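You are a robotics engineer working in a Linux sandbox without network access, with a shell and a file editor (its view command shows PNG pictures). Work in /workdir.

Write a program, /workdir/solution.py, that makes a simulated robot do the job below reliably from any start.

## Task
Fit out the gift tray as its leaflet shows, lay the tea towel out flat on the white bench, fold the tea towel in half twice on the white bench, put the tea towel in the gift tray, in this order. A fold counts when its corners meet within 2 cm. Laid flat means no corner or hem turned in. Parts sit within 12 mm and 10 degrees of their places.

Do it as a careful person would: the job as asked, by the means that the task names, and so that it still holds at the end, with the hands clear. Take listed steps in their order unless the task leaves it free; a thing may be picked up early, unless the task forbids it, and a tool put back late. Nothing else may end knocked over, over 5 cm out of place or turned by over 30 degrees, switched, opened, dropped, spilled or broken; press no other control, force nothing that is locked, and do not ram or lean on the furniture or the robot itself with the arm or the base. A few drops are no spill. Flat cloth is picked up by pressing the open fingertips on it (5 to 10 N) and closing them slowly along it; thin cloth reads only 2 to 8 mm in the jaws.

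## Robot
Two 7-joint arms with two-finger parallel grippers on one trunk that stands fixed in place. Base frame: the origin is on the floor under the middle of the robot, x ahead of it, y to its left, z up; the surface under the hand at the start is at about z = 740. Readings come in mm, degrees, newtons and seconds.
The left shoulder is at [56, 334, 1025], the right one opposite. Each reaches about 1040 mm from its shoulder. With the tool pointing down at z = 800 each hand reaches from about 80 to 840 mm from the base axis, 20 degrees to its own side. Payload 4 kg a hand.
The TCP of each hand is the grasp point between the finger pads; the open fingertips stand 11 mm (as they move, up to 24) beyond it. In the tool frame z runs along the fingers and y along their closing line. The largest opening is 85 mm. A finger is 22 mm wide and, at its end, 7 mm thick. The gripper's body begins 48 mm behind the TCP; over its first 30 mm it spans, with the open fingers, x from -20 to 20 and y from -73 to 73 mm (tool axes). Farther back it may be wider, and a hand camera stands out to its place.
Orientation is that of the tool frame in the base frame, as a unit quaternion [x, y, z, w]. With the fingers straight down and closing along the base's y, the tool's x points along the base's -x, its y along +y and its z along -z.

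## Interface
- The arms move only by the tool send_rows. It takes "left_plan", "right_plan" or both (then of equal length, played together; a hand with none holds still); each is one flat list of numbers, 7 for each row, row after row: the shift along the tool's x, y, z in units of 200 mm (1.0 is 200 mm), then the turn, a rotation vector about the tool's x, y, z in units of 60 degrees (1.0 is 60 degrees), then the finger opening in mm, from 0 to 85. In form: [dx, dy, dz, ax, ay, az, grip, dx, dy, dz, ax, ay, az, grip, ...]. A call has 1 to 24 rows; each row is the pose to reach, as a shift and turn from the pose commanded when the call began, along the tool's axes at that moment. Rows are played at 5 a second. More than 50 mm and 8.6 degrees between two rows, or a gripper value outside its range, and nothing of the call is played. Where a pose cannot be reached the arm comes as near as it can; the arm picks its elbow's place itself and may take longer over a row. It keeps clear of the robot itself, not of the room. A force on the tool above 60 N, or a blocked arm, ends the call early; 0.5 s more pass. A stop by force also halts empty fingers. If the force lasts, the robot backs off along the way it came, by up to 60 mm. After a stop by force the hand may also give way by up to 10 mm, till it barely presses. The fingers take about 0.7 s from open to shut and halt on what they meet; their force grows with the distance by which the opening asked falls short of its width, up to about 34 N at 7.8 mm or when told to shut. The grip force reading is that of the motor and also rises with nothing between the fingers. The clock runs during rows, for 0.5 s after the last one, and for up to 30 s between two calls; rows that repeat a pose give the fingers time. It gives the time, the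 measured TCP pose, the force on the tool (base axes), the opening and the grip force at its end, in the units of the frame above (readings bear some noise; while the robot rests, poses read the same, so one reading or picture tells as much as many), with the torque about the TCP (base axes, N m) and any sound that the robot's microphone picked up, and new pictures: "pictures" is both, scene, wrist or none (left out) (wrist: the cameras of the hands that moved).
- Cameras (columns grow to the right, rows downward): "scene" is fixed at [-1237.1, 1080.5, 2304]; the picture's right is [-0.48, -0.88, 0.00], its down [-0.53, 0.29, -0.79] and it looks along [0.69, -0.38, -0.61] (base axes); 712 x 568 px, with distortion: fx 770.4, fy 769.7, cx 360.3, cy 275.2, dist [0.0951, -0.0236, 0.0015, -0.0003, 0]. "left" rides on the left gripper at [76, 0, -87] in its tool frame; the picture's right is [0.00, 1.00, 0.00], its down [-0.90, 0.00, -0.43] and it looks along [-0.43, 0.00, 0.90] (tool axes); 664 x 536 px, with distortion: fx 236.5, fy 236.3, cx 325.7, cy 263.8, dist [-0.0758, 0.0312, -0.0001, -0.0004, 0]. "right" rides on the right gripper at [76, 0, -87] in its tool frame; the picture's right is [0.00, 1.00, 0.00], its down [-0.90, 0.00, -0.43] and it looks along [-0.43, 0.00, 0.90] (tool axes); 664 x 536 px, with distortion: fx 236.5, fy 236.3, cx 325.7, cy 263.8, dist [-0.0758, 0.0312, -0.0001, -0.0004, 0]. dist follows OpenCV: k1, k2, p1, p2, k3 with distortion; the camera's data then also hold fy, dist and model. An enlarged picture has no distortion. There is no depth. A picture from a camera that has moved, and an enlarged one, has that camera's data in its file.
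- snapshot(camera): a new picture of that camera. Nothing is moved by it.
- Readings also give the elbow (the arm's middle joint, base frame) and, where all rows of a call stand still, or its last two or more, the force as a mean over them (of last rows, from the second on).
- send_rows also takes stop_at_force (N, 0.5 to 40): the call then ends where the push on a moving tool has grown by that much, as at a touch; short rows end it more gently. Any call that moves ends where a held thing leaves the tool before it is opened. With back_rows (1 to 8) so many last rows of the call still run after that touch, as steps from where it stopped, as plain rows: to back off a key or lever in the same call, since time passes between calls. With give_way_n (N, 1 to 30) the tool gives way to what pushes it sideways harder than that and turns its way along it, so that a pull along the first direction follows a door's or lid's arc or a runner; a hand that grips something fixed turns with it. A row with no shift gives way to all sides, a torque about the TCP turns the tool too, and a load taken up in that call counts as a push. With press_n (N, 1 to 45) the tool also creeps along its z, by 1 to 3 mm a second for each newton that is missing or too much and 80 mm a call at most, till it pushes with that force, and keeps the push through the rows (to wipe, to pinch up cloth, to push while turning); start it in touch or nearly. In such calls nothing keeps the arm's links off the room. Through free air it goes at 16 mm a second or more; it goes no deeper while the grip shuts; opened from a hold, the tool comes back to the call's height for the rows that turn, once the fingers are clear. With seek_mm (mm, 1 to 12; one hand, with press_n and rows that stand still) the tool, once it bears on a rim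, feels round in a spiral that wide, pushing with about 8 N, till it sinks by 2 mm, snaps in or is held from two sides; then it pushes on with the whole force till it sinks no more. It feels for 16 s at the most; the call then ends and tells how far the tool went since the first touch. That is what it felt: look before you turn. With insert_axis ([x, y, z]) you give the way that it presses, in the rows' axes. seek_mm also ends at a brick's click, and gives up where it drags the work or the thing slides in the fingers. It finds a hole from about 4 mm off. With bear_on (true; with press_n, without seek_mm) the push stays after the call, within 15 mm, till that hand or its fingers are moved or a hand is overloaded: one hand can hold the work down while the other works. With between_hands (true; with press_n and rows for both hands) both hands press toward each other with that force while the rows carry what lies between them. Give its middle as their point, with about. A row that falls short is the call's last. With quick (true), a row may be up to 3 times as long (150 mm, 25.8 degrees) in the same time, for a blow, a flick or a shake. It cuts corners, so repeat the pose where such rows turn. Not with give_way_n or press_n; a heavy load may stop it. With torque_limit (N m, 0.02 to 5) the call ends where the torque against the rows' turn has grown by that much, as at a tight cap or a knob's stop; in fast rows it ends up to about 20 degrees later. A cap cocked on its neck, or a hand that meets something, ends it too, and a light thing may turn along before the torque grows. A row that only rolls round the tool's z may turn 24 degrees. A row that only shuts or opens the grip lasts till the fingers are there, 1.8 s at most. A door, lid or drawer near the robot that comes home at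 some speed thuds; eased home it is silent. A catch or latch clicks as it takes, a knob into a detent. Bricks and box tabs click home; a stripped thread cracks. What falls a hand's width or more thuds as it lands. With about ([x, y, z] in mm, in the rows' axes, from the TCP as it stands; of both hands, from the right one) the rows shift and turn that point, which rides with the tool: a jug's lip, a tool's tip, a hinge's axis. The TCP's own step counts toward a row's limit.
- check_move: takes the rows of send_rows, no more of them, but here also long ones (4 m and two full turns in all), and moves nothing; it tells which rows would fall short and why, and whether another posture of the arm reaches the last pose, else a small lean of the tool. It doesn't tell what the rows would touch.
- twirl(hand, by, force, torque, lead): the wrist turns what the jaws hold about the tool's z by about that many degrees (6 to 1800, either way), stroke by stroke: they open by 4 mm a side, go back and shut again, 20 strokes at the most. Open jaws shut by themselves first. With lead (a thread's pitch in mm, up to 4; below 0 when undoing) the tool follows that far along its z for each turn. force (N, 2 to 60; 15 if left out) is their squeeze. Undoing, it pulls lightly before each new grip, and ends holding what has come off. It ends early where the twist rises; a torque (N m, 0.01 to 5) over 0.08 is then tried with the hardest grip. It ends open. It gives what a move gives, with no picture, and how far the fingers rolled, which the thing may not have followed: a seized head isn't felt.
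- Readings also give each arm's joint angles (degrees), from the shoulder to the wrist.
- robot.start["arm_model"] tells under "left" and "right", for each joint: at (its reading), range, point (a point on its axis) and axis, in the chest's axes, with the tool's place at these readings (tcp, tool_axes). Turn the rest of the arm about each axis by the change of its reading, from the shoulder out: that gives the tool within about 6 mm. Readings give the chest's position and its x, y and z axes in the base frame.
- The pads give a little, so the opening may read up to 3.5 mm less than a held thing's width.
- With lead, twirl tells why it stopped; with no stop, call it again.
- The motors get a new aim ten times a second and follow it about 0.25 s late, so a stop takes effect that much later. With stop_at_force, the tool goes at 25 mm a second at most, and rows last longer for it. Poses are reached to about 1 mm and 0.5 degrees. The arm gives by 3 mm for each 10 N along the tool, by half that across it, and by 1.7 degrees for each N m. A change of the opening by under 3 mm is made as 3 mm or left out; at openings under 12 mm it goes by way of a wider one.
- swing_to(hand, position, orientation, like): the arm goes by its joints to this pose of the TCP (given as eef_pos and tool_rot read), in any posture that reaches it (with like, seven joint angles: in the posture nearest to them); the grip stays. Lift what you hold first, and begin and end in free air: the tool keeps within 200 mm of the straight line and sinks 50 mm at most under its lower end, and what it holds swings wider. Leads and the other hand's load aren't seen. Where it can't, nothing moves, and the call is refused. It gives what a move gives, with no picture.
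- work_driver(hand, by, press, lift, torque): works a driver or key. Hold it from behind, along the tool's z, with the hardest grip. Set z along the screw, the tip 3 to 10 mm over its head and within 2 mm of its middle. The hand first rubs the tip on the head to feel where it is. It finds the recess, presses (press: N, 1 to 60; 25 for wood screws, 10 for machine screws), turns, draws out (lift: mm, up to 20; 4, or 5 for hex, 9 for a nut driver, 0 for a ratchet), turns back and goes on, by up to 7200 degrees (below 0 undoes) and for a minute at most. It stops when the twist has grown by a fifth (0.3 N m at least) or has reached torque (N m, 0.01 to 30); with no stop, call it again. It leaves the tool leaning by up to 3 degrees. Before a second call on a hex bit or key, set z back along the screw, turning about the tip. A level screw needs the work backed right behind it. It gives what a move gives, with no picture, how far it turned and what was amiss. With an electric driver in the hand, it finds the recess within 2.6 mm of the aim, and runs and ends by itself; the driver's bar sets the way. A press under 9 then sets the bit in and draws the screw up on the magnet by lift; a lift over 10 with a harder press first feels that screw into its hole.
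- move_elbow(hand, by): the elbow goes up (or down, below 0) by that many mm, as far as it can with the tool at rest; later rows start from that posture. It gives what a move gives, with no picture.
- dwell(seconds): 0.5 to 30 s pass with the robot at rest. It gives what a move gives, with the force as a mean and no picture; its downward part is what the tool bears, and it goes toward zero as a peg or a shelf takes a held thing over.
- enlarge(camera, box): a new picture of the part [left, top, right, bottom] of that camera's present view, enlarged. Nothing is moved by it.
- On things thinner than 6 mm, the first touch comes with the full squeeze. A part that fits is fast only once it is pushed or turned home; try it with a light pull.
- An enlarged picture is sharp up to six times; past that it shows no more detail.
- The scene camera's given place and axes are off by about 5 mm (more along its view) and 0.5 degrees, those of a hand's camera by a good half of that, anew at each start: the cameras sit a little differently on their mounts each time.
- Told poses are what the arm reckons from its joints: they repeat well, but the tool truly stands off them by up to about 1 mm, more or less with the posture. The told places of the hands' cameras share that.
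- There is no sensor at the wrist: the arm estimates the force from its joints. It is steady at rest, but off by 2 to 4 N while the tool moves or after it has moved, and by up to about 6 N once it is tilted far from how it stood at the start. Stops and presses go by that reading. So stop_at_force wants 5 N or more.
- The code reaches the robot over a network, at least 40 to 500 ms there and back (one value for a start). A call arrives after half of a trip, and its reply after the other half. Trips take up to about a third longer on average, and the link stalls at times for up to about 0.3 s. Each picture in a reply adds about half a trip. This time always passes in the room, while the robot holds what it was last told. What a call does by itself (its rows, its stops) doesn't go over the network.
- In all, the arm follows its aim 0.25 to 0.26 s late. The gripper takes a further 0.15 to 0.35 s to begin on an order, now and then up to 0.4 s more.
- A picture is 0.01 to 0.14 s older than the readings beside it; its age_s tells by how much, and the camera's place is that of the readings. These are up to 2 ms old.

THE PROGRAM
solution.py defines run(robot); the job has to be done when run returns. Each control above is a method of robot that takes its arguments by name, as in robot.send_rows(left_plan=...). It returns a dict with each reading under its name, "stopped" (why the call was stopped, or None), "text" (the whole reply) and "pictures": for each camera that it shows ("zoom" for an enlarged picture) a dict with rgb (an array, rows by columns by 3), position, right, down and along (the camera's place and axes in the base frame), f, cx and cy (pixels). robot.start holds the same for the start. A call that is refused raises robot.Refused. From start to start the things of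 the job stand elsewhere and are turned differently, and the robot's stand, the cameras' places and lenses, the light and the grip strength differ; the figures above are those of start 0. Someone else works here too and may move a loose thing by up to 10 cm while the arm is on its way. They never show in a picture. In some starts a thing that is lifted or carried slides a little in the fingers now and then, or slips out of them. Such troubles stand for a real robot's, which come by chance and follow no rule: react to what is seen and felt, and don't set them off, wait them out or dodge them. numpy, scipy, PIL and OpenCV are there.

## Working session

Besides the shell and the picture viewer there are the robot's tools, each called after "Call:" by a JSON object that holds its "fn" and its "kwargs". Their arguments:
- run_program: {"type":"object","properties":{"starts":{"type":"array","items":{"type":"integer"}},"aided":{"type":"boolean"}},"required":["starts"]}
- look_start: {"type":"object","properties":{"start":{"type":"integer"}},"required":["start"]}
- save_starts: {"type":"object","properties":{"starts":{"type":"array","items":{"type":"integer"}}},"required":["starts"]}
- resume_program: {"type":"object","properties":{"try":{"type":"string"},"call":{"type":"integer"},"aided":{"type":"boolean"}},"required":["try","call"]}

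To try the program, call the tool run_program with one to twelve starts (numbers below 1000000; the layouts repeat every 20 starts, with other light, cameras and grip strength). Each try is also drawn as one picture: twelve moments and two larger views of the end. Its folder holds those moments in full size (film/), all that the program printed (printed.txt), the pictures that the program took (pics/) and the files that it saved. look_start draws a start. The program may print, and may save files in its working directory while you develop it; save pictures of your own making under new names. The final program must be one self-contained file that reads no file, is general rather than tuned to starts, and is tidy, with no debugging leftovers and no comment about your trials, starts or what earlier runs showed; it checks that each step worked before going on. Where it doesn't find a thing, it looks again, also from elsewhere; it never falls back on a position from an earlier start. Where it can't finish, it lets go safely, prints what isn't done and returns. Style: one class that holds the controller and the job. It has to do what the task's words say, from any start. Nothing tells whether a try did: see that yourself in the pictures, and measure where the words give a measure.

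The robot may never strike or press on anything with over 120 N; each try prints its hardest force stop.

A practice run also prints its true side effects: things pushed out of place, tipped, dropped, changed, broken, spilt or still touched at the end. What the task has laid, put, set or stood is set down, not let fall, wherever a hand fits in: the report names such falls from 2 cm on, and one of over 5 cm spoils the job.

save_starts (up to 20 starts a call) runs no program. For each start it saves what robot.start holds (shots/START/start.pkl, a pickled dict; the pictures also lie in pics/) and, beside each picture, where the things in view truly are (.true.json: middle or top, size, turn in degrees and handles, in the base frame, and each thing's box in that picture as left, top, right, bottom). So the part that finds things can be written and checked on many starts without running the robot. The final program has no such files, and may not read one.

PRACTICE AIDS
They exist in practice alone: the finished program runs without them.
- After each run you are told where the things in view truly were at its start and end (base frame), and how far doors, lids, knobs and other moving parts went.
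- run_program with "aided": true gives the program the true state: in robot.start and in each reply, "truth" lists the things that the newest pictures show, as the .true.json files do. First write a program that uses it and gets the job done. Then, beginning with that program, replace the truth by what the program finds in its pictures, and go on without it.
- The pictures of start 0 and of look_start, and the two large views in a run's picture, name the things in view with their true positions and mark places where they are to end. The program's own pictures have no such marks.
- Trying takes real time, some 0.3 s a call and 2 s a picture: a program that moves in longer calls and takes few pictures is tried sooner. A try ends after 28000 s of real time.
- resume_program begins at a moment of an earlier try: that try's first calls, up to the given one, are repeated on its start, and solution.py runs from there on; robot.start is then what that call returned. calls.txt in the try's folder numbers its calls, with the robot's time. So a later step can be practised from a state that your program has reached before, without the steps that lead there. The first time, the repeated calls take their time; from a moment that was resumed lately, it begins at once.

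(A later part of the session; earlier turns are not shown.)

```bash
cd /workdir; for s in 120 121 122 123 124 125 126 127 129 130 135 136; do echo "== $s"; grep -E 'FLAT|FOLD1|FOLD2|STOWED|DONE|!!|Traceback|Error' runs/059_start$s/log.txt | cut -c1-170; done
```

```text
== 120
FLAT t469 foot [-22.  455.8] 0.99
FOLD1 t509 true [26,-35] [26,3]
#236 t509 !! the doubled tea towel's corners don't meet
FLAT t821 foot [-22.  455.8] 1.0
FOLD1 t860 true [-2,7] [-3,5]
#459 t1008 !! the doubled tea towel's layers don't come along alike
FLAT t1305 foot [-22.  455.8] 0.99
FOLD1 t1344 true [11,15] [1,3]
#611 t1344 !! the doubled tea towel's corners don't meet
#748 t1663 !! the tea towel was lost on the way
== 121
FLAT t464 foot [ 21.  342.1] 1.0
FOLD1 t506 true [-4,7] [-6,4]
FOLD2 #279 t628 worst 15 stack [[2,6],[3,13],[0,1]] z [1,2,4,14] top 23
STOWED #287 t649 worst 13 stack [[-2,7],[1,9],[-3,1]] z [5,6,8,18] top 18 excess [1,1] lack [-1,6]
DONE t649
#287 t649 !! once more
FLAT t1054 foot [ 21.  342.1] 0.99
FOLD1 t1097 true [1,-2] [3,5]
#582 t1323 !! the doubled tea towel's layers don't come along alike
#707 t1590 !! opposite corners of the tea towel weren't found
== 122
FLAT t491 foot [ -3.  383.7] 0.98
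FOLD1 t549 true [-7,8] [-6,2]
FOLD2 #331 t708 worst 103 stack [[-29,59],[-28,54],[-59,85]] z [1,1,2,1] top 25
STOWED #339 t729 worst 101 stack [[-25,58],[-26,58],[-63,80]] z [22,5,7,21] top 26 REFUSED
#339 t729 !! the tea towel doesn't lie flat in the gift tray
FLAT t1000 foot [ -3.  383.7] 1.0
FOLD1 t1058 true [-3,8] [1,7]
#587 t1283 !! the doubled tea towel's layers don't come along alike
== 123
FLAT t489 foot [ 14.  371.4] 1.0
FOLD1 t557 true [-7,7] [-7,4]
#341 t816 !! the doubled tea towel's layers don't come along alike
FLAT t1181 foot [ 14.  371.4] 0.99
FOLD1 t1250 true [9,3] [3,-15]
#514 t1250 !! the doubled tea towel's corners don't meet
#604 t1479 !! the tea towel was lost on the way
== 124
FLAT t490 foot [ 10. 375.] 1.0
FOLD1 t534 true [-3,5] [-6,2]
#330 t792 !! the doubled tea towel's layers don't come along alike
#470 t1114 !! the hanging tea towel's lowest corner wasn't gripped
FLAT t1540 foot [ 10. 377.] 0.99
FOLD1 t1585 true [0,13] [0,8]
== 125
#189 t374 !! the hanging tea towel's lowest corner wasn't seen
FLAT t607 foot [ 14.  401.4] 0.99
FOLD1 t647 true [-2,6] [-5,9]
#413 t863 !! the doubled tea towel's layers don't come along alike
== 126
FLAT t509 foot [-28.  441.2] 0.98
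FOLD1 t548 true [2,13] [3,3]
FOLD2 #327 t708 worst 13 stack [[8,10],[-1,11],[9,2]] z [1,1,9,7] top 21
STOWED #335 t728 worst 9 stack [[7,6],[0,8],[6,2]] z [5,7,13,12] top 20 excess [3,-1] lack [0,6]
DONE t728
#335 t728 !! once more
FLAT t943 foot [-28.  441.2] 0.99
FOLD1 t981 true [9,-3] [9,-1]
#551 t1212 !! the doubled tea towel's layers don't come along alike
#696 t1492 !! opposite corners of the tea towel weren't found
== 127
#182 t352 !! the hanging tea towel's lowest corner wasn't gripped
#263 t563 !! the tea towel wasn't pinched up
#306 t650 !! the hanging tea towel's lowest corner wasn't seen
#394 t873 !! the tea towel wasn't pinched up
FLAT t1121 foot [  0. 388.] 0.98
FOLD1 t1163 true [2,8] [2,9]
#628 t1398 !! the doubled tea towel's layers don't come along alike
== 129
FLAT t551 foot [ 14.  347.4] 0.99
FOLD1 t616 true [10,-17] [12,5]
#370 t884 !! the doubled tea towel's layers don't come along alike
#637 t1580 !! the tea towel was lost on the way
== 130
FLAT t510 foot [-21.  425.9] 0.97
FOLD1 t552 true [-4,9] [0,10]
#361 t749 !! the doubled tea towel's layers don't come along alike
FLAT t1633 foot [-21.  425.9] 0.98
FOLD1 t1695 true [-3,6] [-13,35]
== 135
FLAT t725 foot [  7.  324.7] 0.99
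FOLD1 t788 true [-5,7] [-4,4]
#328 t788 !! the doubled tea towel's corners don't meet
FLAT t1063 foot [  7.  324.7] 1.0
FOLD1 t1128 true [-5,14] [-9,15]
#470 t1128 !! the doubled tea towel's corners don't meet
FLAT t1585 foot [  7.  324.7] 0.98
FOLD1 t1649 true [25,-21] [28,11]
#681 t1649 !! the doubled tea towel's corners don't meet
== 136
FLAT t447 foot [  2.  326.2] 0.99
FOLD1 t508 true [-4,-4] [-6,-1]
#305 t667 !! the doubled tea towel's layers don't come along alike
FLAT t940 foot [  0. 332.] 0.99
FOLD1 t1001 true [7,5] [4,10]
#439 t1001 !! the doubled tea towel's corners don't meet
#560 t1298 !! the tea towel lies out of reach
#572 t1329 !! the tea towel wasn't pinched up
#762 t1795 !! the tea towel was lost on the way
```

```bash
cd /workdir; for s in 120 121 122 123 124 125 126 127 129 130 135 136; do echo "== $s"; grep -E 'TRIAL|reset|FOLD1|FOLD2' runs/059_start$s/log.txt | cut -c1-150; done
```

```text
== 120
FOLD1 t509 true [26,-35] [26,3]
FOLD1 t860 true [-2,7] [-3,5]
#393 TRIAL 0 (32, 20, 18) drawn [14,12] laps [7,4] true [284,300] [9,3] [-7,-1] w 7.2>2.1 
      reset [11,0] [2,4] [301,311]
#402 TRIAL 1 (32, 20, 18) drawn [50,32] laps [-8,3] true [277,282] [9,0] [4,2] w 2.7>2.4 
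      reset [9,0] [4,3] [306,311]
#411 TRIAL 2 (40, 20, 11) drawn [4,34] laps [-8,2] true [274,288] [17,-5] [4,3] w 2.7>2.7 
      reset [17,-6] [-7,-4] [286,310]
#420 TRIAL 3 (48, 26, 11) drawn [10,50] laps [15,-8] true [228,275] [17,-4] [-30,-7] w 3.3>2.4 
      reset [17,-4] [-8,-6] [268,293]
#429 TRIAL 4 (40, 14, 18) drawn [50,46] laps [-8,7] true [252,278] [14,-3] [-12,-6] w 8.1>2.4 
      reset [14,-3] [-3,-5] [288,305]
#438 TRIAL 5 (32, 26, 11) drawn [6,34] laps [16,4] true [269,291] [18,-4] [-4,-7] w 2.4>2.4 
      reset [17,-5] [-2,-7] [292,311]
#447 TRIAL 6 (32, 26, 11) drawn [14,20] laps [16,4] true [276,299] [19,-4] [-4,-7] w 2.1>2.1 
      reset [16,-5] [-1,-6] [291,308]
#456 TRIAL 7 (40, 14, 11) drawn [18,30] laps [15,6] true [259,286] [18,-6] [-9,-10] w 2.7>2.4 
FOLD1 t1344 true [11,15] [1,3]
== 121
FOLD1 t506 true [-4,7] [-6,4]
#234 TRIAL 0 (48, 26, 18) drawn [16,30] laps [3,14] true [258,273] [-2,3] [-17,2] w 6.9>4.8 
      reset [2,2] [-9,4] [301,312]
#243 TRIAL 1 (40, 14, 11) drawn [16,50] laps [-8,-8] true [272,279] [0,3] [-7,5] w 2.8>2.8 
      reset [1,2] [-8,4] [292,301]
#252 TRIAL 2 (48, 14, 11) drawn [28,50] laps [2,-8] true [258,267] [2,2] [-7,6] w 6.9>4.1 
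      reset [1,2] [-8,4] [288,297]
#261 TRIAL 3 (40, 26, 11) drawn [32,26] laps [11,2] true [245,262] [11,-3] [-6,6] w 7.1>3.6 
      reset [8,-1] [-7,6] [270,285]
#270 TRIAL 4 (40, 20, 11) drawn [24,22] laps [8,3] true [260,271] [7,-2] [-4,7] w 4.1>3.6 OK
FOLD2 #279 t628 worst 15 stack [[2,6],[3,13],[0,1]] z [1,2,4,14] top 23
FOLD1 t1097 true [1,-2] [3,5]
#480 TRIAL 0 (48, 26, 11) drawn [12,12] laps [5,8] true [280,291] [3,-1] [-8,-3] w 7.6>2.4 
      reset [2,-1] [-8,-3] [283,293]
#489 TRIAL 1 (48, 14, 18) drawn [32,14] laps [6,-8] true [258,275] [11,-4] [-6,-2] w 6.4>3.2 OK
      reset [20,-7] [-4,-4] [277,301]
#498 TRIAL 2 (48, 14, 18) drawn [34,14] laps [-6,-8] true [227,254] [24,-3] [-3,-2] w 6.4>3.2 
      reset [25,-5] [-2,-1] [238,265]
#507 TRIAL 3 (32, 26, 11) drawn [48,24] laps [4,5] true [232,258] [24,-6] [-2,-2] w 2.0>2.0 
      reset [19,-7] [-2,-2] [246,267]
#516 TRIAL 4 (32, 20, 18) drawn [46,18] laps [16,6] true [241,262] [20,-6] [-2,-1] w 5.6>1.5 
      reset [10,-8] [-2,-2] [261,273]
#525 TRIAL 5 (40, 14, 18) drawn [50,50] laps [10,-8] true [248,262] [13,-6] [-2,-1] w 6.0>2.0 
      reset [13,-8] [-2,-2] [266,280]
#534 TRIAL 6 (32, 20, 11) drawn [46,4] laps [12,6] true [253,273] [17,-7] [-3,-4] w 7.1>2.8 
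      reset [16,-6] [-2,-5] [262,280]
#543 TRIAL 7 (48, 26, 11) drawn [48,12] laps [14,15] true [241,267] [17,-5] [-9,-10] w 3.6>3.6 
      reset [16,-7] [-9,-10] [274,299]
#552 TRIAL 8 (48, 26, 11) drawn [32,22] laps [10,8] true [248,274] [17,-5] [-9,-9] w 4.1>4.1 
      reset [15,-8] [-9,-9] [269,293]
#561 TRIAL 9 (48, 20, 18) drawn [26,24] laps [9,8] true [252,277] [16,-7] [-9,-9] w 2.8>2.8 
      reset [16,-7] [-9,-8] [255,280]
#570 TRIAL 10 (48, 26, 11) drawn [44,20] laps [8,9] true [239,258] [10,-3] [-9,-9] w 4.1>4.1 
      reset [10,-4] [-9,-8] [260,279]
#579 TRIAL 11 (48, 20, 18) drawn [42,16] laps [6,9] true [246,263] [8,-3] [-9,-8] w 4.1>4.1 
== 122
FOLD1 t549 true [-7,8] [-6,2]
#260 TRIAL 0 (40, 20, 11) drawn [16,18] laps [10,6] true [276,289] [7,-2] [-6,2] w 2.3>2.3 
      reset [11,-7] [-5,3] [282,298]
#269 TRIAL 1 (40, 14, 18) drawn [30,34] laps [16,5] true [242,260] [13,-7] [-5,3] w 7.1>4.8 
      reset [12,-8] [-4,3] [273,289]
#278 TRIAL 2 (48, 14, 11) drawn [30,36] laps [16,5] true [241,257] [13,-6] [-3,3] w 10.1>10.1 
      reset [12,-7] [-4,3] [276,292]
#287 TRIAL 3 (48, 20, 18) drawn [28,38] laps [15,5] true [241,257] [12,-6] [-4,3] w 10.5>10.1 
      reset [13,-9] [7,12] [279,285]
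#296 TRIAL 4 (40, 14, 18) drawn [30,30] laps [0,0] true [245,260] [22,-12] [8,11] w 6.1>3.6 
      reset [20,-13] [9,12] [268,280]
#305 TRIAL 5 (40, 20, 11) drawn [46,18] laps [9,0] true [246,269] [31,-19] [7,11] w 5.7>2.3 
      reset [28,-20] [6,10] [260,281]
#314 TRIAL 6 (32, 14, 18) drawn [48,18] laps [12,0] true [245,272] [35,-21] [6,10] w 6.1>2.1 
      reset [42,-30] [5,10] [258,293]
#323 TRIAL 7 (40, 26, 18) drawn [18,20] laps [4,0] true [223,267] [50,-26] [4,10] w 8.0>3.6 OK
FOLD2 #331 t708 worst 103 stack [[-29,59],[-28,54],[-59,85]] z [1,1,2,1] top 25
FOLD1 t1058 true [-3,8] [1,7]
#485 TRIAL 0 (48, 26, 11) drawn [18,28] laps [3,14] true [263,282] [-2,8] [-21,-6] w 3.6>3.1 
      reset [-6,9] [-22,-8] [271,287]
#494 TRIAL 1 (40, 20, 18) drawn [26,24] laps [2,13] true [256,270] [-8,8] [-22,-8] w 8.4>4.0 
      reset [-8,9] [-22,-8] [270,284]
#503 TRIAL 2 (32, 20, 11) drawn [26,22] laps [3,13] true [259,273] [-9,9] [-22,-9] w 6.3>6.3 
      reset [-8,10] [-22,-9] [278,292]
#512 TRIAL 3 (40, 14, 11) drawn [26,18] laps [1,13] true [264,274] [-12,9] [-21,-10] w 7.1>4.4 
      reset [-10,10] [-20,-12] [293,303]
#521 TRIAL 4 (48, 14, 18) drawn [22,28] laps [1,14] true [257,266] [-13,10] [-22,-11] w 8.0>4.0 
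      reset [-12,10] [-22,-10] [269,279]
#530 TRIAL 5 (40, 20, 11) drawn [22,22] laps [0,13] true [261,270] [-13,9] [-22,-12] w 8.0>4.4 
      reset [-12,11] [-21,-12] [293,302]
#539 TRIAL 6 (48, 26, 11) drawn [24,36] laps [1,2] true [248,263] [-15,8] [-30,-21] w 3.6>3.6 
      reset [-14,9] [-30,-19] [267,283]
#548 TRIAL 7 (40, 20, 11) drawn [24,38] laps [1,8] true [246,269] [-16,9] [-38,-26] w 2.3>2.3 
      reset [-14,9] [-38,-24] [263,286]
#557 TRIAL 8 (48, 26, 11) drawn [22,32] laps [1,6] true [253,273] [-17,9] [-36,-27] w 9.7>9.2 
      reset [-17,7] [-37,-24] [239,261]
#566 TRIAL 9 (40, 20, 18) drawn [50,32] laps [0,7] true [217,235] [-20,3] [-35,-27] w 6.1>4.0 
      reset [-19,7] [-35,-26] [248,266]
#575 TRIAL 10 (40, 20, 18) drawn [48,30] laps [5,9] true [224,241] [-22,4] [-36,-29] w 4.4>4.4 
      reset [-20,7] [-35,-29] [253,271]
#584 TRIAL 11 (48, 26, 18) drawn [50,34] laps [-8,9] true [209,230] [-20,4] [-37,-30] w 4.0>4.0 
== 123
FOLD1 t557 true [-7,7] [-7,4]
#239 TRIAL 0 (40, 14, 11) drawn [20,18] laps [-1,6] true [271,272] [-9,6] [-10,3] w 8.8>2.8 
      reset [-4,3] [-9,2] [302,307]
#248 TRIAL 1 (40, 14, 11) drawn [30,50] laps [0,-8] true [275,283] [0,1] [-8,3] w 2.8>2.4 
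      reset [3,-1] [-8,2] [295,306]
#257 TRIAL 2 (48, 14, 11) drawn [50,50] laps [-8,-8] true [251,281] [21,-9] [-11,1] w 3.6>3.2 
      reset [20,-9] [-11,0] [286,316]
#266 TRIAL 3 (32, 20, 18) drawn [32,50] laps [15,-8] true [277,305] [19,-8] [-10,1] w 6.4>2.4 
      reset [19,-9] [-11,0] [287,317]
#275 TRIAL 4 (48, 20, 18) drawn [48,16] laps [15,8] true [242,273] [18,-5] [-13,-1] w 6.8>4.4 
      reset [18,-7] [-12,-1] [278,307]
#284 TRIAL 5 (32, 26, 18) drawn [32,20] laps [12,6] true [256,282] [17,-7] [-9,2] w 7.2>3.2 
      reset [15,-8] [-10,0] [288,313]
#293 TRIAL 6 (40, 14, 11) drawn [20,50] laps [11,-8] true [273,305] [15,-7] [-17,-4] w 2.4>2.4 
      reset [13,-4] [-21,-2] [257,291]
#302 TRIAL 7 (32, 26, 11) drawn [18,36] laps [8,16] true [254,285] [11,-4] [-20,-2] w 6.4>1.6 
      reset [11,-5] [-16,1] [281,308]
#311 TRIAL 8 (40, 20, 11) drawn [16,44] laps [13,13] true [246,279] [17,-9] [-15,3] w 4.8>4.8 
      reset [15,-9] [-16,0] [278,309]
#320 TRIAL 9 (32, 20, 18) drawn [14,44] laps [12,14] true [250,283] [15,-8] [-17,2] w 7.6>3.6 
      reset [19,-13] [-16,0] [272,307]
#329 TRIAL 10 (40, 20, 11) drawn [28,42] laps [-1,12] true [235,275] [26,-15] [-14,2] w 4.4>2.8 
      reset [25,-14] [-15,1] [257,297]
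#338 TRIAL 11 (32, 20, 11) drawn [34,40] laps [0,10] true [232,270] [26,-13] [-12,4] w 6.8>3.2 
FOLD1 t1250 true [9,3] [3,-15]
== 124
FOLD1 t534 true [-3,5] [-6,2]
#228 TRIAL 0 (48, 20, 11) drawn [16,20] laps [2,3] true [272,280] [0,4] [-8,2] w 4.3>4.3 OK
      reset [3,0] [-7,1] [298,308]
#237 TRIAL 1 (40, 26, 18) drawn [34,20] laps [16,2] true [251,277] [20,-9] [-6,2] w 3.5>3.5 
      reset [18,-10] [-3,3] [273,294]
#246 TRIAL 2 (32, 26, 18) drawn [28,18] laps [12,2] true [262,278] [15,-7] [-1,3] w 6.8>2.7 
      reset [14,-9] [-3,0] [285,302]
#255 TRIAL 3 (48, 26, 18) drawn [28,36] laps [8,7] true [242,264] [11,-8] [-11,-2] w 4.1>3.5 
      reset [11,-9] [-9,-3] [284,304]
#264 TRIAL 4 (48, 20, 11) drawn [34,32] laps [8,10] true [238,261] [9,-7] [-14,-4] w 4.3>3.5 
      reset [15,-13] [-12,-5] [269,296]
#273 TRIAL 5 (40, 26, 11) drawn [30,26] laps [10,8] true [250,275] [13,-11] [-12,-4] w 7.3>5.9 
      reset [13,-13] [-10,-6] [283,306]
#282 TRIAL 6 (48, 14, 11) drawn [28,32] laps [8,14] true [247,276] [11,-12] [-18,-9] w 4.1>3.5 
      reset [11,-12] [-17,-10] [253,281]
#291 TRIAL 7 (40, 20, 11) drawn [42,40] laps [7,12] true [222,249] [11,-11] [-16,-8] w 3.5>3.2 
      reset [9,-12] [-15,-7] [246,270]
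#300 TRIAL 8 (40, 14, 18) drawn [38,46] laps [2,10] true [221,239] [5,-15] [-13,-7] w 3.5>3.2 
      reset [2,-13] [-12,-8] [248,262]
#309 TRIAL 9 (40, 20, 11) drawn [26,44] laps [0,11] true [236,252] [2,-14] [-14,-7] w 4.3>4.3 
      reset [-2,-11] [-14,-7] [250,262]
#318 TRIAL 10 (40, 20, 11) drawn [20,46] laps [1,11] true [239,253] [-1,-11] [-14,-7] w 5.1>5.1 
      reset [-4,-10] [-14,-7] [261,271]
#327 TRIAL 11 (40, 20, 11) drawn [14,48] laps [1,11] true [246,257] [-2,-11] [-13,-6] w 7.3>2.4 
FOLD1 t1585 true [0,13] [0,8]
#660 TRIAL 0 (32, 26, 11) drawn [20,14] laps [-1,1] true [273,272] [0,13] [1,5] w 2.7>2.7 
      reset [1,14] [-3,1] [296,300]
#669 TRIAL 1 (48, 14, 11) drawn [22,30] laps [0,12] true [253,265] [-1,13] [-13,-6] w 4.1>3.2 
      reset [0,14] [-12,-5] [267,279]
#678 TRIAL 2 (48, 14, 18) drawn [26,24] laps [-1,12] true [254,264] [-4,14] [-14,-8] w 3.5>2.7 
      reset [-1,14] [-13,-8] [272,283]
#687 TRIAL 3 (32, 20, 11) drawn [20,24] laps [-1,12] true [261,271] [-3,13] [-13,-8] w 2.4>2.4 
      reset [-2,14] [-3,-1] [285,286]
#696 TRIAL 4 (40, 20, 11) drawn [24,18] laps [-1,8] true [263,269] [-5,13] [-10,-8] w 2.4>2.4 
      reset [-3,14] [-6,-4] [283,286]
#705 TRIAL 5 (32, 20, 11) drawn [10,46] laps [-1,7] true [254,281] [-4,14] [-33,-24] w 1.9>1.9 
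      reset [-3,14] [-32,-23] [256,284]
#714 TRIAL 6 (32, 14, 11) drawn [12,42] laps [-2,9] true [255,283] [-4,14] [-34,-29] w 1.9>1.9 
      reset [-4,13] [-30,-25] [258,283]
== 125
FOLD1 t647 true [-2,6] [-5,9]
#311 TRIAL 0 (48, 14, 18) drawn [14,18] laps [5,3] true [276,278] [-2,6] [-4,10] w 4.2>4.2 OK
      reset [-4,7] [-3,9] [294,293]
#320 TRIAL 1 (32, 20, 11) drawn [12,18] laps [6,3] true [278,279] [-3,7] [-4,9] w 7.6>7.6 
      reset [0,4] [-2,10] [284,286]
#329 TRIAL 2 (40, 26, 11) drawn [44,24] laps [7,5] true [238,273] [28,-13] [-8,7] w 2.7>2.7 
      reset [31,-14] [-10,4] [255,295]
#338 TRIAL 3 (48, 20, 18) drawn [46,34] laps [8,6] true [227,265] [29,-16] [-10,6] w 6.5>3.4 
      reset [26,-17] [-9,5] [263,298]
#347 TRIAL 4 (48, 14, 18) drawn [40,28] laps [6,3] true [238,270] [28,-15] [-5,6] w 8.7>8.7 
      reset [26,-16] [-6,6] [252,284]
#356 TRIAL 5 (40, 20, 11) drawn [42,32] laps [6,6] true [230,268] [29,-14] [-10,5] w 7.6>4.6 
      reset [27,-16] [-9,5] [249,285]
#365 TRIAL 6 (48, 20, 18) drawn [44,38] laps [4,4] true [224,257] [26,-12] [-7,6] w 6.8>6.1 
      reset [27,-13] [-6,5] [258,290]
#374 TRIAL 7 (32, 14, 18) drawn [38,18] laps [5,-8] true [251,283] [25,-12] [-8,3] w 2.3>2.3 
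      reset [23,-13] [-8,3] [267,298]
#383 TRIAL 8 (32, 14, 18) drawn [26,20] laps [5,4] true [260,291] [24,-13] [-7,4] w 2.3>2.3 
      reset [23,-14] [-8,3] [263,294]
#392 TRIAL 9 (48, 14, 18) drawn [36,32] laps [3,5] true [237,269] [24,-13] [-8,3] w 4.2>3.0 
      reset [23,-13] [-8,3] [251,282]
#401 TRIAL 10 (48, 26, 18) drawn [36,38] laps [16,4] true [231,256] [19,-12] [-6,4] w 3.4>3.4 
      reset [18,-11] [-7,3] [261,285]
#410 TRIAL 11 (40, 20, 18) drawn [32,32] laps [16,4] true [243,269] [19,-12] [-7,4] w 7.2>2.7 
== 126
FOLD1 t548 true [2,13] [3,3]
#256 TRIAL 0 (40, 20, 18) drawn [16,14] laps [4,5] true [275,276] [4,13] [3,2] w 4.4>4.0 OK
      reset [3,12] [2,2] [281,282]
#265 TRIAL 1 (48, 14, 11) drawn [36,32] laps [3,4] true [239,237] [1,13] [3,2] w 8.4>5.2 
      reset [2,12] [4,2] [276,274]
#274 TRIAL 2 (40, 14, 18) drawn [32,30] laps [4,4] true [243,243] [3,12] [3,2] w 8.8>4.0 
      reset [2,12] [3,2] [253,252]
#283 TRIAL 3 (48, 20, 11) drawn [46,32] laps [5,3] true [227,223] [2,13] [6,2] w 4.8>4.8 
      reset [4,13] [6,2] [248,246]
#292 TRIAL 4 (40, 26, 11) drawn [38,32] laps [4,3] true [236,235] [3,13] [4,1] w 4.8>4.8 
      reset [3,13] [3,2] [254,254]
#301 TRIAL 5 (40, 20, 11) drawn [34,32] laps [3,3] true [239,237] [0,13] [2,1] w 8.0>4.0 
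      reset [3,12] [3,1] [255,255]
#310 TRIAL 6 (32, 26, 18) drawn [36,32] laps [3,4] true [238,236] [1,13] [3,1] w 8.8>4.0 
      reset [3,13] [3,2] [262,262]
#319 TRIAL 7 (32, 14, 18) drawn [28,18] laps [4,3] true [260,261] [4,14] [3,2] w 4.4>4.0 OK
FOLD2 #327 t708 worst 13 stack [[8,10],[-1,11],[9,2]] z [1,1,9,7] top 21
FOLD1 t981 true [9,-3] [9,-1]
#449 TRIAL 0 (32, 20, 18) drawn [14,12] laps [18,6] true [275,292] [19,-6] [2,-2] w 2.1>1.7 
      reset [11,-2] [-3,-7] [291,305]
#458 TRIAL 1 (40, 26, 18) drawn [18,28] laps [9,9] true [255,277] [10,0] [-12,-11] w 10.7>10.5 
      reset [10,0] [-10,-11] [286,306]
#467 TRIAL 2 (32, 20, 11) drawn [6,32] laps [7,1] true [266,298] [9,1] [-24,-18] w 5.7>2.3 
      reset [9,1] [-22,-18] [270,300]
#476 TRIAL 3 (48, 20, 18) drawn [20,48] laps [4,16] true [231,256] [7,3] [-19,-15] w 5.7>3.6 
      reset [6,4] [-17,-17] [260,282]
#485 TRIAL 4 (48, 14, 11) drawn [12,46] laps [4,17] true [243,265] [6,4] [-18,-17] w 2.7>2.7 
      reset [6,4] [-16,-18] [252,273]
#494 TRIAL 5 (32, 14, 18) drawn [14,46] laps [3,15] true [242,262] [5,4] [-16,-15] w 6.1>3.6 
      reset [5,4] [-14,-17] [260,278]
#503 TRIAL 6 (32, 26, 18) drawn [12,46] laps [3,12] true [244,260] [5,4] [-12,-15] w 7.1>4.0 
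      reset [6,4] [-13,-17] [259,277]
#512 TRIAL 7 (32, 26, 11) drawn [12,34] laps [3,18] true [254,279] [6,3] [-20,-21] w 7.1>2.1 
      reset [6,4] [-18,-21] [263,286]
#521 TRIAL 8 (48, 26, 11) drawn [20,36] laps [7,16] true [246,272] [10,3] [-17,-19] w 3.1>2.7 
      reset [8,3] [-16,-20] [264,288]
#530 TRIAL 9 (40, 14, 11) drawn [18,34] laps [5,19] true [250,276] [7,4] [-20,-20] w 4.0>4.0 
      reset [7,3] [-20,-20] [254,280]
#539 TRIAL 10 (40, 26, 18) drawn [30,30] laps [3,19] true [239,267] [7,5] [-20,-21] w 6.7>3.1 
      reset [6,4] [-21,-20] [254,280]
#548 TRIAL 11 (48, 26, 11) drawn [32,30] laps [3,19] true [239,266] [6,5] [-20,-21] w 10.5>10.5 
== 127
FOLD1 t1163 true [2,8] [2,9]
#526 TRIAL 0 (40, 14, 18) drawn [16,16] laps [1,-8] true [278,278] [3,7] [3,9] w 2.9>2.5 
      reset [3,6] [3,10] [305,305]
#535 TRIAL 1 (40, 14, 11) drawn [18,14] laps [1,-8] true [280,279] [2,8] [3,9] w 8.0>6.8 OK
      reset [0,9] [3,9] [292,289]
#544 TRIAL 2 (32, 26, 18) drawn [32,16] laps [11,4] true [261,270] [10,2] [1,7] w 4.0>3.6 
      reset [13,1] [2,7] [284,294]
#553 TRIAL 3 (40, 26, 18) drawn [22,16] laps [7,3] true [272,275] [8,3] [5,8] w 5.1>2.5 
      reset [6,4] [0,5] [271,277]
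#562 TRIAL 4 (48, 14, 18) drawn [42,30] laps [6,-8] true [236,251] [5,5] [-9,0] w 8.4>8.0 
      reset [7,3] [-6,2] [264,277]
#571 TRIAL 5 (40, 20, 18) drawn [30,34] laps [5,6] true [244,254] [4,5] [-6,1] w 6.8>2.9 
      reset [6,4] [-3,3] [262,271]
#580 TRIAL 6 (40, 26, 11) drawn [22,42] laps [6,15] true [241,262] [6,3] [-15,-5] w 6.5>2.5 
      reset [8,3] [-13,-6] [269,291]
#589 TRIAL 7 (40, 20, 11) drawn [22,32] laps [6,15] true [253,275] [7,3] [-15,-6] w 3.2>2.9 
      reset [8,3] [-14,-6] [267,290]
#598 TRIAL 8 (40, 14, 18) drawn [50,32] laps [-8,-8] true [256,287] [7,3] [-24,-13] w 2.1>2.1 
      reset [7,3] [-22,-11] [265,295]
#607 TRIAL 9 (40, 20, 18) drawn [20,32] laps [5,2] true [255,284] [7,3] [-22,-11] w 5.1>2.1 
      reset [10,1] [-19,-10] [260,289]
#616 TRIAL 10 (48, 14, 11) drawn [36,32] laps [5,4] true [239,272] [6,4] [-26,-15] w 3.2>3.2 
      reset [8,2] [-23,-13] [256,287]
#625 TRIAL 11 (40, 20, 18) drawn [36,28] laps [6,4] true [244,276] [7,3] [-24,-14] w 6.5>6.1 
== 129
FOLD1 t616 true [10,-17] [12,5]
#264 TRIAL 0 (40, 26, 11) drawn [18,16] laps [4,0] true [277,293] [23,-19] [8,5] w 2.3>2.3 
      reset [22,-22] [-2,-1] [281,306]
#277 TRIAL 1 (32, 20, 18) drawn [34,40] laps [26,1] true [186,285] [48,-32] [-48,-8] w 7.5>3.2 
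      reset [46,-33] [-29,-4] [223,300]
#286 TRIAL 2 (40, 20, 18) drawn [32,42] laps [24,1] true [200,284] [48,-33] [-33,-3] w 6.8>4.0 
      reset [47,-33] [-24,-4] [238,311]
#295 TRIAL 3 (40, 14, 11) drawn [50,30] laps [-8,1] true [201,293] [48,-32] [-43,-9] w 3.6>3.6 
      reset [48,-32] [-23,-1] [220,293]
#304 TRIAL 4 (40, 14, 11) drawn [32,50] laps [-8,-8] true [198,268] [46,-33] [-20,1] w 8.1>2.9 
      reset [46,-33] [-19,-1] [219,287]
#313 TRIAL 5 (40, 26, 18) drawn [44,50] laps [24,-3] true [201,277] [49,-29] [-25,-5] w 8.5>3.6 
      reset [47,-31] [-22,-4] [217,288]
#322 TRIAL 6 (48, 14, 11) drawn [50,50] laps [-8,17] true [202,273] [49,-25] [-20,-3] w 8.5>4.4 
      reset [47,-28] [-17,-1] [214,279]
#331 TRIAL 7 (32, 20, 11) drawn [48,48] laps [21,-2] true [199,271] [47,-26] [-24,-4] w 8.5>3.2 
      reset [44,-29] [-26,0] [215,286]
#340 TRIAL 8 (40, 26, 11) drawn [38,28] laps [23,0] true [205,289] [45,-30] [-37,-3] w 3.6>3.6 
      reset [43,-32] [-34,-2] [222,301]
#349 TRIAL 9 (32, 26, 11) drawn [28,32] laps [23,1] true [217,294] [43,-32] [-31,-2] w 7.2>2.3 
      reset [42,-34] [-33,-1] [225,303]
#358 TRIAL 10 (40, 26, 11) drawn [32,50] laps [22,2] true [194,272] [44,-31] [-30,5] w 6.4>2.9 
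      reset [44,-31] [-31,7] [200,279]
#367 TRIAL 11 (40, 20, 11) drawn [40,36] laps [20,1] true [198,275] [45,-27] [-30,5] w 8.1>3.6 
== 130
FOLD1 t552 true [-4,9] [0,10]
#259 TRIAL 0 (48, 14, 18) drawn [16,12] laps [4,2] true [278,276] [-3,7] [-1,9] w 4.4>4.4 OK
      reset [-2,8] [-1,9] [305,304]
#268 TRIAL 1 (32, 26, 11) drawn [18,14] laps [5,2] true [277,275] [-2,6] [0,10] w 3.7>3.7 OK
      reset [4,1] [1,11] [308,310]
#277 TRIAL 2 (32, 26, 11) drawn [30,4] laps [13,4] true [276,295] [13,-4] [-7,4] w 7.8>1.9 
      reset [23,-12] [-6,3] [282,309]
#286 TRIAL 3 (40, 14, 11) drawn [46,8] laps [9,-8] true [254,291] [33,-15] [-6,4] w 7.0>2.2 
      reset [32,-18] [-6,4] [273,310]
#295 TRIAL 4 (40, 26, 11) drawn [50,10] laps [23,5] true [249,300] [47,-26] [-6,5] w 3.0>2.2 
      reset [43,-24] [-8,3] [259,308]
#304 TRIAL 5 (40, 26, 18) drawn [48,18] laps [15,6] true [240,287] [43,-21] [-6,5] w 6.3>2.2 
      reset [41,-24] [-11,3] [256,307]
#313 TRIAL 6 (32, 26, 11) drawn [48,34] laps [9,10] true [222,265] [35,-20] [-9,4] w 3.3>3.3 
      reset [33,-21] [-9,3] [253,294]
#322 TRIAL 7 (40, 20, 11) drawn [48,36] laps [6,8] true [221,260] [31,-18] [-9,5] w 8.1>7.0 
      reset [30,-20] [-9,3] [255,293]
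#331 TRIAL 8 (32, 20, 18) drawn [48,28] laps [6,8] true [229,267] [31,-19] [-8,4] w 3.7>3.0 
      reset [28,-21] [-12,2] [257,296]
#340 TRIAL 9 (40, 20, 18) drawn [46,22] laps [3,8] true [240,274] [26,-19] [-9,5] w 3.7>3.3 
      reset [29,-20] [-9,4] [240,276]
#349 TRIAL 10 (40, 20, 11) drawn [50,20] laps [-1,8] true [228,266] [32,-21] [-9,3] w 8.9>8.1 
      reset [25,-19] [-10,4] [247,281]
#358 TRIAL 11 (48, 14, 11) drawn [50,12] laps [-8,-8] true [237,266] [22,-15] [-9,4] w 5.9>3.3 
FOLD1 t1695 true [-3,6] [-13,35]
#766 TRIAL 0 (48, 26, 11) drawn [32,20] laps [14,4] true [249,272] [14,-5] [-12,35] w 5.9>3.3 
      reset [14,-5] [-13,34] [262,287]
#775 TRIAL 1 (48, 26, 18) drawn [26,36] laps [13,4] true [240,260] [13,-3] [-7,36] w 9.2>4.8 
      reset [14,-3] [-14,32] [259,285]
#784 TRIAL 2 (48, 14, 18) drawn [50,38] laps [-8,4] true [240,263] [14,-3] [-9,33] w 5.9>3.7 
      reset [14,-2] [-8,33] [238,260]
#793 TRIAL 3 (40, 20, 11) drawn [26,34] laps [13,5] true [241,266] [13,-2] [-12,30] w 6.7>2.2 
== 135
FOLD1 t788 true [-5,7] [-4,4]
FOLD1 t1128 true [-5,14] [-9,15]
FOLD1 t1649 true [25,-21] [28,11]
== 136
FOLD1 t508 true [-4,-4] [-6,-1]
#235 TRIAL 0 (32, 14, 11) drawn [14,18] laps [-1,15] true [278,299] [2,-4] [-19,-4] w 1.9>1.9 
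      reset [1,-4] [-18,-4] [292,311]
#244 TRIAL 1 (48, 20, 18) drawn [12,36] laps [-8,18] true [260,284] [5,-6] [-18,-3] w 3.1>2.9 
      reset [3,-5] [-17,-4] [291,311]
#253 TRIAL 2 (40, 26, 18) drawn [12,32] laps [0,16] true [263,278] [-1,-3] [-16,-4] w 2.9>2.9 
      reset [-1,-1] [-15,-5] [295,309]
#262 TRIAL 3 (32, 14, 18) drawn [50,50] laps [-8,-8] true [281,304] [5,-6] [-18,-5] w 2.4>2.4 
      reset [5,-5] [-17,-6] [285,307]
#271 TRIAL 4 (48, 14, 18) drawn [50,30] laps [-8,8] true [264,298] [3,-5] [-31,-12] w 7.6>2.4 
      reset [4,-5] [-34,-13] [269,307]
#280 TRIAL 5 (32, 26, 11) drawn [14,40] laps [3,10] true [253,291] [5,-6] [-33,-11] w 2.4>2.4 
      reset [6,-6] [-35,-11] [262,302]
#293 TRIAL 6 (32, 20, 18) drawn [50,48] laps [-8,9] true [242,286] [10,-10] [-34,-8] w 2.9>2.4 
      reset [14,-10] [-33,-11] [256,303]
#302 TRIAL 7 (48, 20, 18) drawn [20,46] laps [9,10] true [240,286] [12,-9] [-34,-8] w 2.9>2.9 
FOLD1 t1001 true [7,5] [4,10]
```

```bash
cd /workdir; for d in runs/058_start*; do echo "== $d"; grep -E 'FOLD1|FOLD2|STOWED|DONE|TRIAL|PINCH|laps|UNDER|EVEN|TUG|!!' $d/log.txt | cut -c1-190; done | head -230
```

```text
== runs/058_start100
FOLD1 t530 [315.2 215.7] gap 6 true [8,5] [3,3]
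#251 TRIAL seen 37 [263,265] w 5.3 2.0
#280 PINCH par o80 slant0 f10 z[-8,-8] pressed [[4,15],[-15,16],[-13,12]] w 6.9 11.6 -> w 6.9 11.2 [[1,11],[-17,11],[-14,-6]]
#298 PINCH perp o44 slant0 f10 z[2,2] pressed [[2,1],[-22,2],[-17,-14]] w 5.9 11.2 -> w 3.3 9.9 [[1,3],[-23,4],[-14,-16]]
#308 t665 !! worn
#435 t908 !! opposite corners of the tea towel weren't found
FOLD1 t1185 [316.5 214.5] gap 3 true [8,1] [2,1]
#560 TRIAL seen 46 [253,269] w 7.9 5.0
#567 TRIAL seen 46 [253,268] w 9.9 5.0
#574 TRIAL seen 59 [239,254] w 4.0 5.0
#603 PINCH perp o44 slant0 f10 z[1,1] pressed [[-7,29],[-11,32],[2,11]] w 6.3 2.3 -> w 2.0 2.3 [[-6,29],[-12,31],[0,0]]
#613 t1313 !! worn
FOLD1 t1628 [316.9 215.2] gap 7 true [5,-1] [4,6]
#750 TRIAL seen 37 [272,275] w 4.3 3.6
FOLD2 #761 t1669 worst 10 stack [[-1,10],[-2,10],[0,6]] z [1,1,5,8] bottom [112,401] top 17 excess [1,5] lack [0,4]
#769 PINCH par o60 slant0 f10 z[-2,-2] pressed [[-1,10],[-2,10],[0,6]] w 11.9 6.9 -> w 11.2 6.9 [[-1,8],[-7,8],[-2,-5]]
#780 t1705 !! worn
== runs/058_start101
FOLD1 t2099 [316.7 215.9] gap 5 true [8,14] [1,10]
== runs/058_start102
FOLD1 t1744 [312.2 214.4] gap 2 true [12,2] [3,1]
#744 TRIAL seen 49 [246,269] w 4.0 2.9
FOLD2 #755 t1788 worst 15 stack [[2,12],[-10,18],[-2,11]] z [1,2,1,12] bottom [102,396] top 22 excess [8,5] lack [-1,3]
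#763 PINCH par o80 slant0 f16 z[-8,-9] pressed [[2,11],[-10,17],[-2,11]] w 7.6 6.0 -> w 7.2 5.2 [[0,11],[-12,14],[6,-13]]
#781 PINCH par o60 slant0 f16 z[-1,-4] pressed [[3,3],[-7,5],[20,-38]] w 16.1 7.9 -> w 14.8 7.2 [[2,4],[-9,5],[22,-40]]
#791 t1880 !! worn
== runs/058_start103
FOLD1 t1190 [316.4 215.6] gap 6 true [-5,1] [-4,2]
#488 TRIAL seen 45 [259,258] w 5.0 4.0
#517 PINCH perp o44 slant0 f10 z[2,2] pressed [[-2,7],[-3,12],[0,1]] w 4.3 8.2 -> w 2.6 2.0 [[-3,8],[-6,13],[-2,-10]]
#527 t1300 !! worn
FOLD1 t1773 [314.8 215.7] gap 3 true [-3,3] [-6,7]
#719 TRIAL seen 43 [261,275] w 3.6 2.6
STOWED keep #738 t1838 worst 27 stack [[-9,9],[-8,10],[2,-16]] z [5,7,9,8] bottom [106,38] top 32 excess [0,7] lack [-3,27]
== runs/058_start105
FOLD1 t544 [330.  229.2] gap 22 true [28,4] [28,36]
#255 t544 !! fold 1 bad
FOLD1 t908 [314.8 215.8] gap 3 true [5,3] [-1,4]
#421 TRIAL seen 40 [265,279] w 3.1 3.1
#451 PINCH par o60 slant0 f16 z[-2,-2] pressed [[3,18],[-3,21],[-4,11]] w 8.1 6.4 -> w 7.6 6.4 [[2,18],[-5,20],[-4,2]]
#470 PINCH par o80 slant10 f10 z[-8,-7] pressed [[2,17],[-7,20],[-8,-10]] w 8.7 6.7 -> w 8.1 6.7 [[0,18],[-10,20],[-6,-11]]
#489 PINCH par o60 slant10 f10 z[-2,-1] pressed [[14,-9],[3,-9],[1,-43]] w 8.7 7.6 -> w 8.4 7.6 [[13,-10],[-1,-6],[0,-33]]
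#508 PINCH perp o44 slant0 f10 z[2,5] pressed [[16,-13],[2,-8],[2,-40]] w 6.4 3.6 -> w 2.5 2.8 [[16,-13],[-10,-9],[-1,-45]]
STOWED push1 #516 t1136 worst 208 stack [[-63,63],[-212,1],[-32,-103]] z [5,70,28,10] bottom [121,47] top 74 REFUSED
#516 t1136 !! worn
FOLD1 t1544 [315. 216.] gap 3 true [6,3] [2,3]
#709 TRIAL seen 43 [261,274] w 3.1 3.1
FOLD2 #720 t1586 worst 13 stack [[10,5],[5,8],[-5,2]] z [1,4,9,13] bottom [108,399] top 31 excess [2,3] lack [-2,6]
#728 PINCH par o80 slant0 f16 z[-8,-9] pressed [[10,5],[5,8],[-3,2]] w 7.3 7.3 -> w 6.7 5.6 [[8,5],[-4,6],[-5,-10]]
#747 PINCH perp o44 slant0 f16 z[6,3] pressed [[7,0],[-6,4],[-12,-10]] w 8.1 7.3 -> w 5.3 5.9 [[2,-14],[-6,-5],[-7,-12]]
#758 t1673 !! worn
== runs/058_start108
#275 t687 !! the tea towel wasn't pinched up
FOLD1 t1075 [316.5 216. ] gap 4 true [-5,9] [-8,11]
#425 TRIAL seen 45 [260,262] w 4.0 2.0
#455 PINCH par o60 slant10 f16 z[-1,-3] pressed [[-1,8],[0,9],[-7,2]] w 11.6 5.0 -> w 10.6 5.0 [[-2,7],[-1,9],[-7,-7]]
#473 PINCH par o60 slant0 f10 z[0,-1] pressed [[1,-1],[-1,-2],[-8,-19]] w 6.9 5.3 -> w 6.9 5.3 [[1,-2],[-13,1],[-13,-26]]
#492 PINCH perp o44 slant0 f10 z[4,2] pressed [[2,-7],[-19,-4],[-12,-36]] w 0.0 3.3 -> w 0.0 2.6 [[1,-5],[-23,0],[-17,-32]]
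#493 t1255 !! the tea towel was lost on the way
#651 t1687 !! the tea towel was lost on the way
== runs/058_start109
FOLD1 t597 [314. 215.] gap 4 true [-4,5] [-1,9]
#261 TRIAL seen 45 [260,260] w 4.4 3.6
#290 PINCH par o60 slant10 f16 z[-1,-2] pressed [[2,5],[2,7],[-2,-2]] w 10.8 8.0 -> w 8.4 7.2 [[-1,5],[-4,7],[-7,-10]]
#308 PINCH par o60 slant0 f10 z[-1,-1] pressed [[1,-12],[-10,-14],[-11,-29]] w 13.2 6.4 -> w 13.2 5.2 [[0,-14],[-8,-25],[-9,-41]]
#326 PINCH par o60 slant10 f16 z[-1,-2] pressed [[-2,-16],[-11,-28],[-15,-44]] w 13.6 4.8 -> w 11.2 4.4 [[-3,-15],[-13,-28],[-22,-35]]
#344 PINCH perp o44 slant0 f16 z[5,1] pressed [[-2,-16],[-14,-23],[-14,-38]] w 14.8 10.0 -> w 8.0 8.4 [[-17,-11],[-25,-17],[-24,-31]]
STOWED push1 #352 t828 worst 32 stack [[-8,-6],[-18,-9],[-19,-26]] z [5,9,9,11] bottom [131,-2] top 43 excess [8,4] lack [7,48]
FOLD1 t1550 [315.  214.5] gap 1 true [3,6] [3,5]
#654 TRIAL seen 41 [264,266] w 4.0 3.6
STOWED keep #673 t1614 worst 16 stack [[-4,15],[0,5],[2,0]] z [5,5,13,21] bottom [118,25] top 24 excess [4,22] lack [-5,14]
== runs/058_start111
FOLD1 t586 [316.5 216. ] gap 4 true [-2,-2] [-5,7]
#264 TRIAL seen 59 [246,277] w 3.2 3.8
STOWED keep #283 t652 worst 34 stack [[-17,30],[-17,31],[-15,14]] z [5,5,9,8] bottom [127,9] top 38 excess [9,8] lack [-4,16]
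#322 t730 !! the hanging tea towel's lowest corner wasn't seen
#374 t837 !! the hanging tea towel's lowest corner wasn't seen
#421 t943 !! the hanging tea towel's lowest corner wasn't seen
#469 t1049 !! the hanging tea towel's lowest corner wasn't seen
#516 t1147 !! the hanging tea towel's lowest corner wasn't seen
#563 t1248 !! the hanging tea towel's lowest corner wasn't seen
#612 t1355 !! the hanging tea towel's lowest corner wasn't seen
#663 t1463 !! the hanging tea towel's lowest corner wasn't seen
#709 t1558 !! the hanging tea towel's lowest corner wasn't seen
== runs/058_start113
FOLD1 t1061 [319.5 216. ] gap 6 true [3,10] [0,3]
#459 TRIAL seen 31 [269,273] w 4.3 3.9
FOLD2 #470 t1107 worst 21 stack [[5,5],[-1,10],[0,5]] z [1,1,3,22] bottom [105,402] top 22 excess [2,4] lack [-1,3]
#479 PINCH perp o44 slant0 f10 z[3,3] pressed [[5,5],[-2,10],[0,3]] w 0.0 6.6 -> w 0.0 2.0 [[4,6],[-2,10],[-4,0]]
#480 t1129 !! the tea towel was lost on the way
FOLD1 t1674 [315.7 216. ] gap 3 true [8,9] [-1,8]
#708 TRIAL seen 46 [250,276] w 4.3 4.3
#737 PINCH par o80 slant0 f16 z[-8,-9] pressed [[-3,23],[-4,25],[-7,13]] w 10.9 87.8 -> w 10.1 72.2 [[-3,21],[-4,23],[-2,6]]
#738 t1800 !! the tea towel was lost on the way
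== runs/058_start115
#334 t801 !! the tea towel was lost on the way
FOLD1 t1235 [318.  214.5] gap 4 true [-11,2] [-7,6]
#508 TRIAL seen 48 [255,275] w 2.8 3.6
#529 t1305 !! worn
#606 t1462 !! the hanging tea towel's lowest corner wasn't seen
#619 t1499 !! the tea towel isn't on the bench
#628 t1513 !! the tea towel isn't on the bench
#637 t1530 !! the tea towel isn't on the bench
#646 t1544 !! the tea towel isn't on the bench
#655 t1557 !! the tea towel isn't on the bench
#664 t1570 !! the tea towel isn't on the bench
#673 t1584 !! the tea towel isn't on the bench
#682 t1598 !! the tea towel isn't on the bench
#691 t1611 !! the tea towel isn't on the bench
#700 t1625 !! the tea towel isn't on the bench
#709 t1639 !! the tea towel isn't on the bench
#718 t1652 !! the tea towel isn't on the bench
== runs/058_start116
FOLD1 t574 [310.5 216. ] gap 6 true [-4,6] [-10,8]
#273 TRIAL seen 48 [254,270] w 3.5 3.2
FOLD2 #284 t618 worst 38 stack [[0,8],[3,42],[13,5]] z [1,2,1,2] bottom [45,385] top 24 excess [6,23] lack [-11,30]
#292 PINCH par o60 slant0 f16 z[-3,-2] pressed [[0,9],[3,43],[13,6]] w 14.0 8.1 -> w 12.7 6.8 [[-2,6],[0,39],[9,-2]]
#310 PINCH par o80 slant0 f10 z[-8,-7] pressed [[4,-13],[5,18],[13,-18]] w 9.2 8.1 -> w 8.9 7.6 [[4,-16],[8,15],[15,-22]]
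#328 PINCH perp o44 slant0 f16 z[3,1] pressed [[6,-18],[2,11],[15,-28]] w 7.6 3.5 -> w 4.1 2.7 [[1,-40],[8,-19],[7,-65]]
#338 t737 !! worn
FOLD1 t1140 [314.4 212.1] gap 12 true [8,-5] [8,3]
#516 TRIAL seen 60 [234,255] w 3.5 3.2
#545 PINCH par o60 slant10 f10 z[-1,-2] pressed [[-7,26],[-5,22],[2,12]] w 11.1 7.6 -> w 10.5 7.3 [[-8,25],[-7,21],[0,4]]
#563 PINCH perp o44 slant0 f16 z[0,2] pressed [[-6,19],[-9,16],[0,-2]] w 8.4 3.2 -> w 7.3 3.2 [[-4,22],[-10,20],[-2,-4]]
#573 t1284 !! worn
FOLD1 t1693 [311.8 214.3] gap 6 true [-11,4] [-13,6]
#754 TRIAL seen 44 [255,271] w 2.7 3.2
#775 t1758 !! worn
== runs/058_start118
FOLD1 t982 [315. 216.] gap 4 true [9,5] [-1,-2]
#447 TRIAL seen 29 [271,276] w 3.2 3.2
#476 PINCH par o60 slant10 f16 z[-3,-3] pressed [[0,18],[-2,18],[1,12]] w 6.8 5.6 -> w 6.8 5.6 [[-1,18],[-3,17],[1,1]]
#486 t1079 !! worn
FOLD1 t1847 [316.5 216.1] gap 7 true [-1,4] [-4,12]
#839 TRIAL seen 36 [263,270] w 2.0 3.2
```

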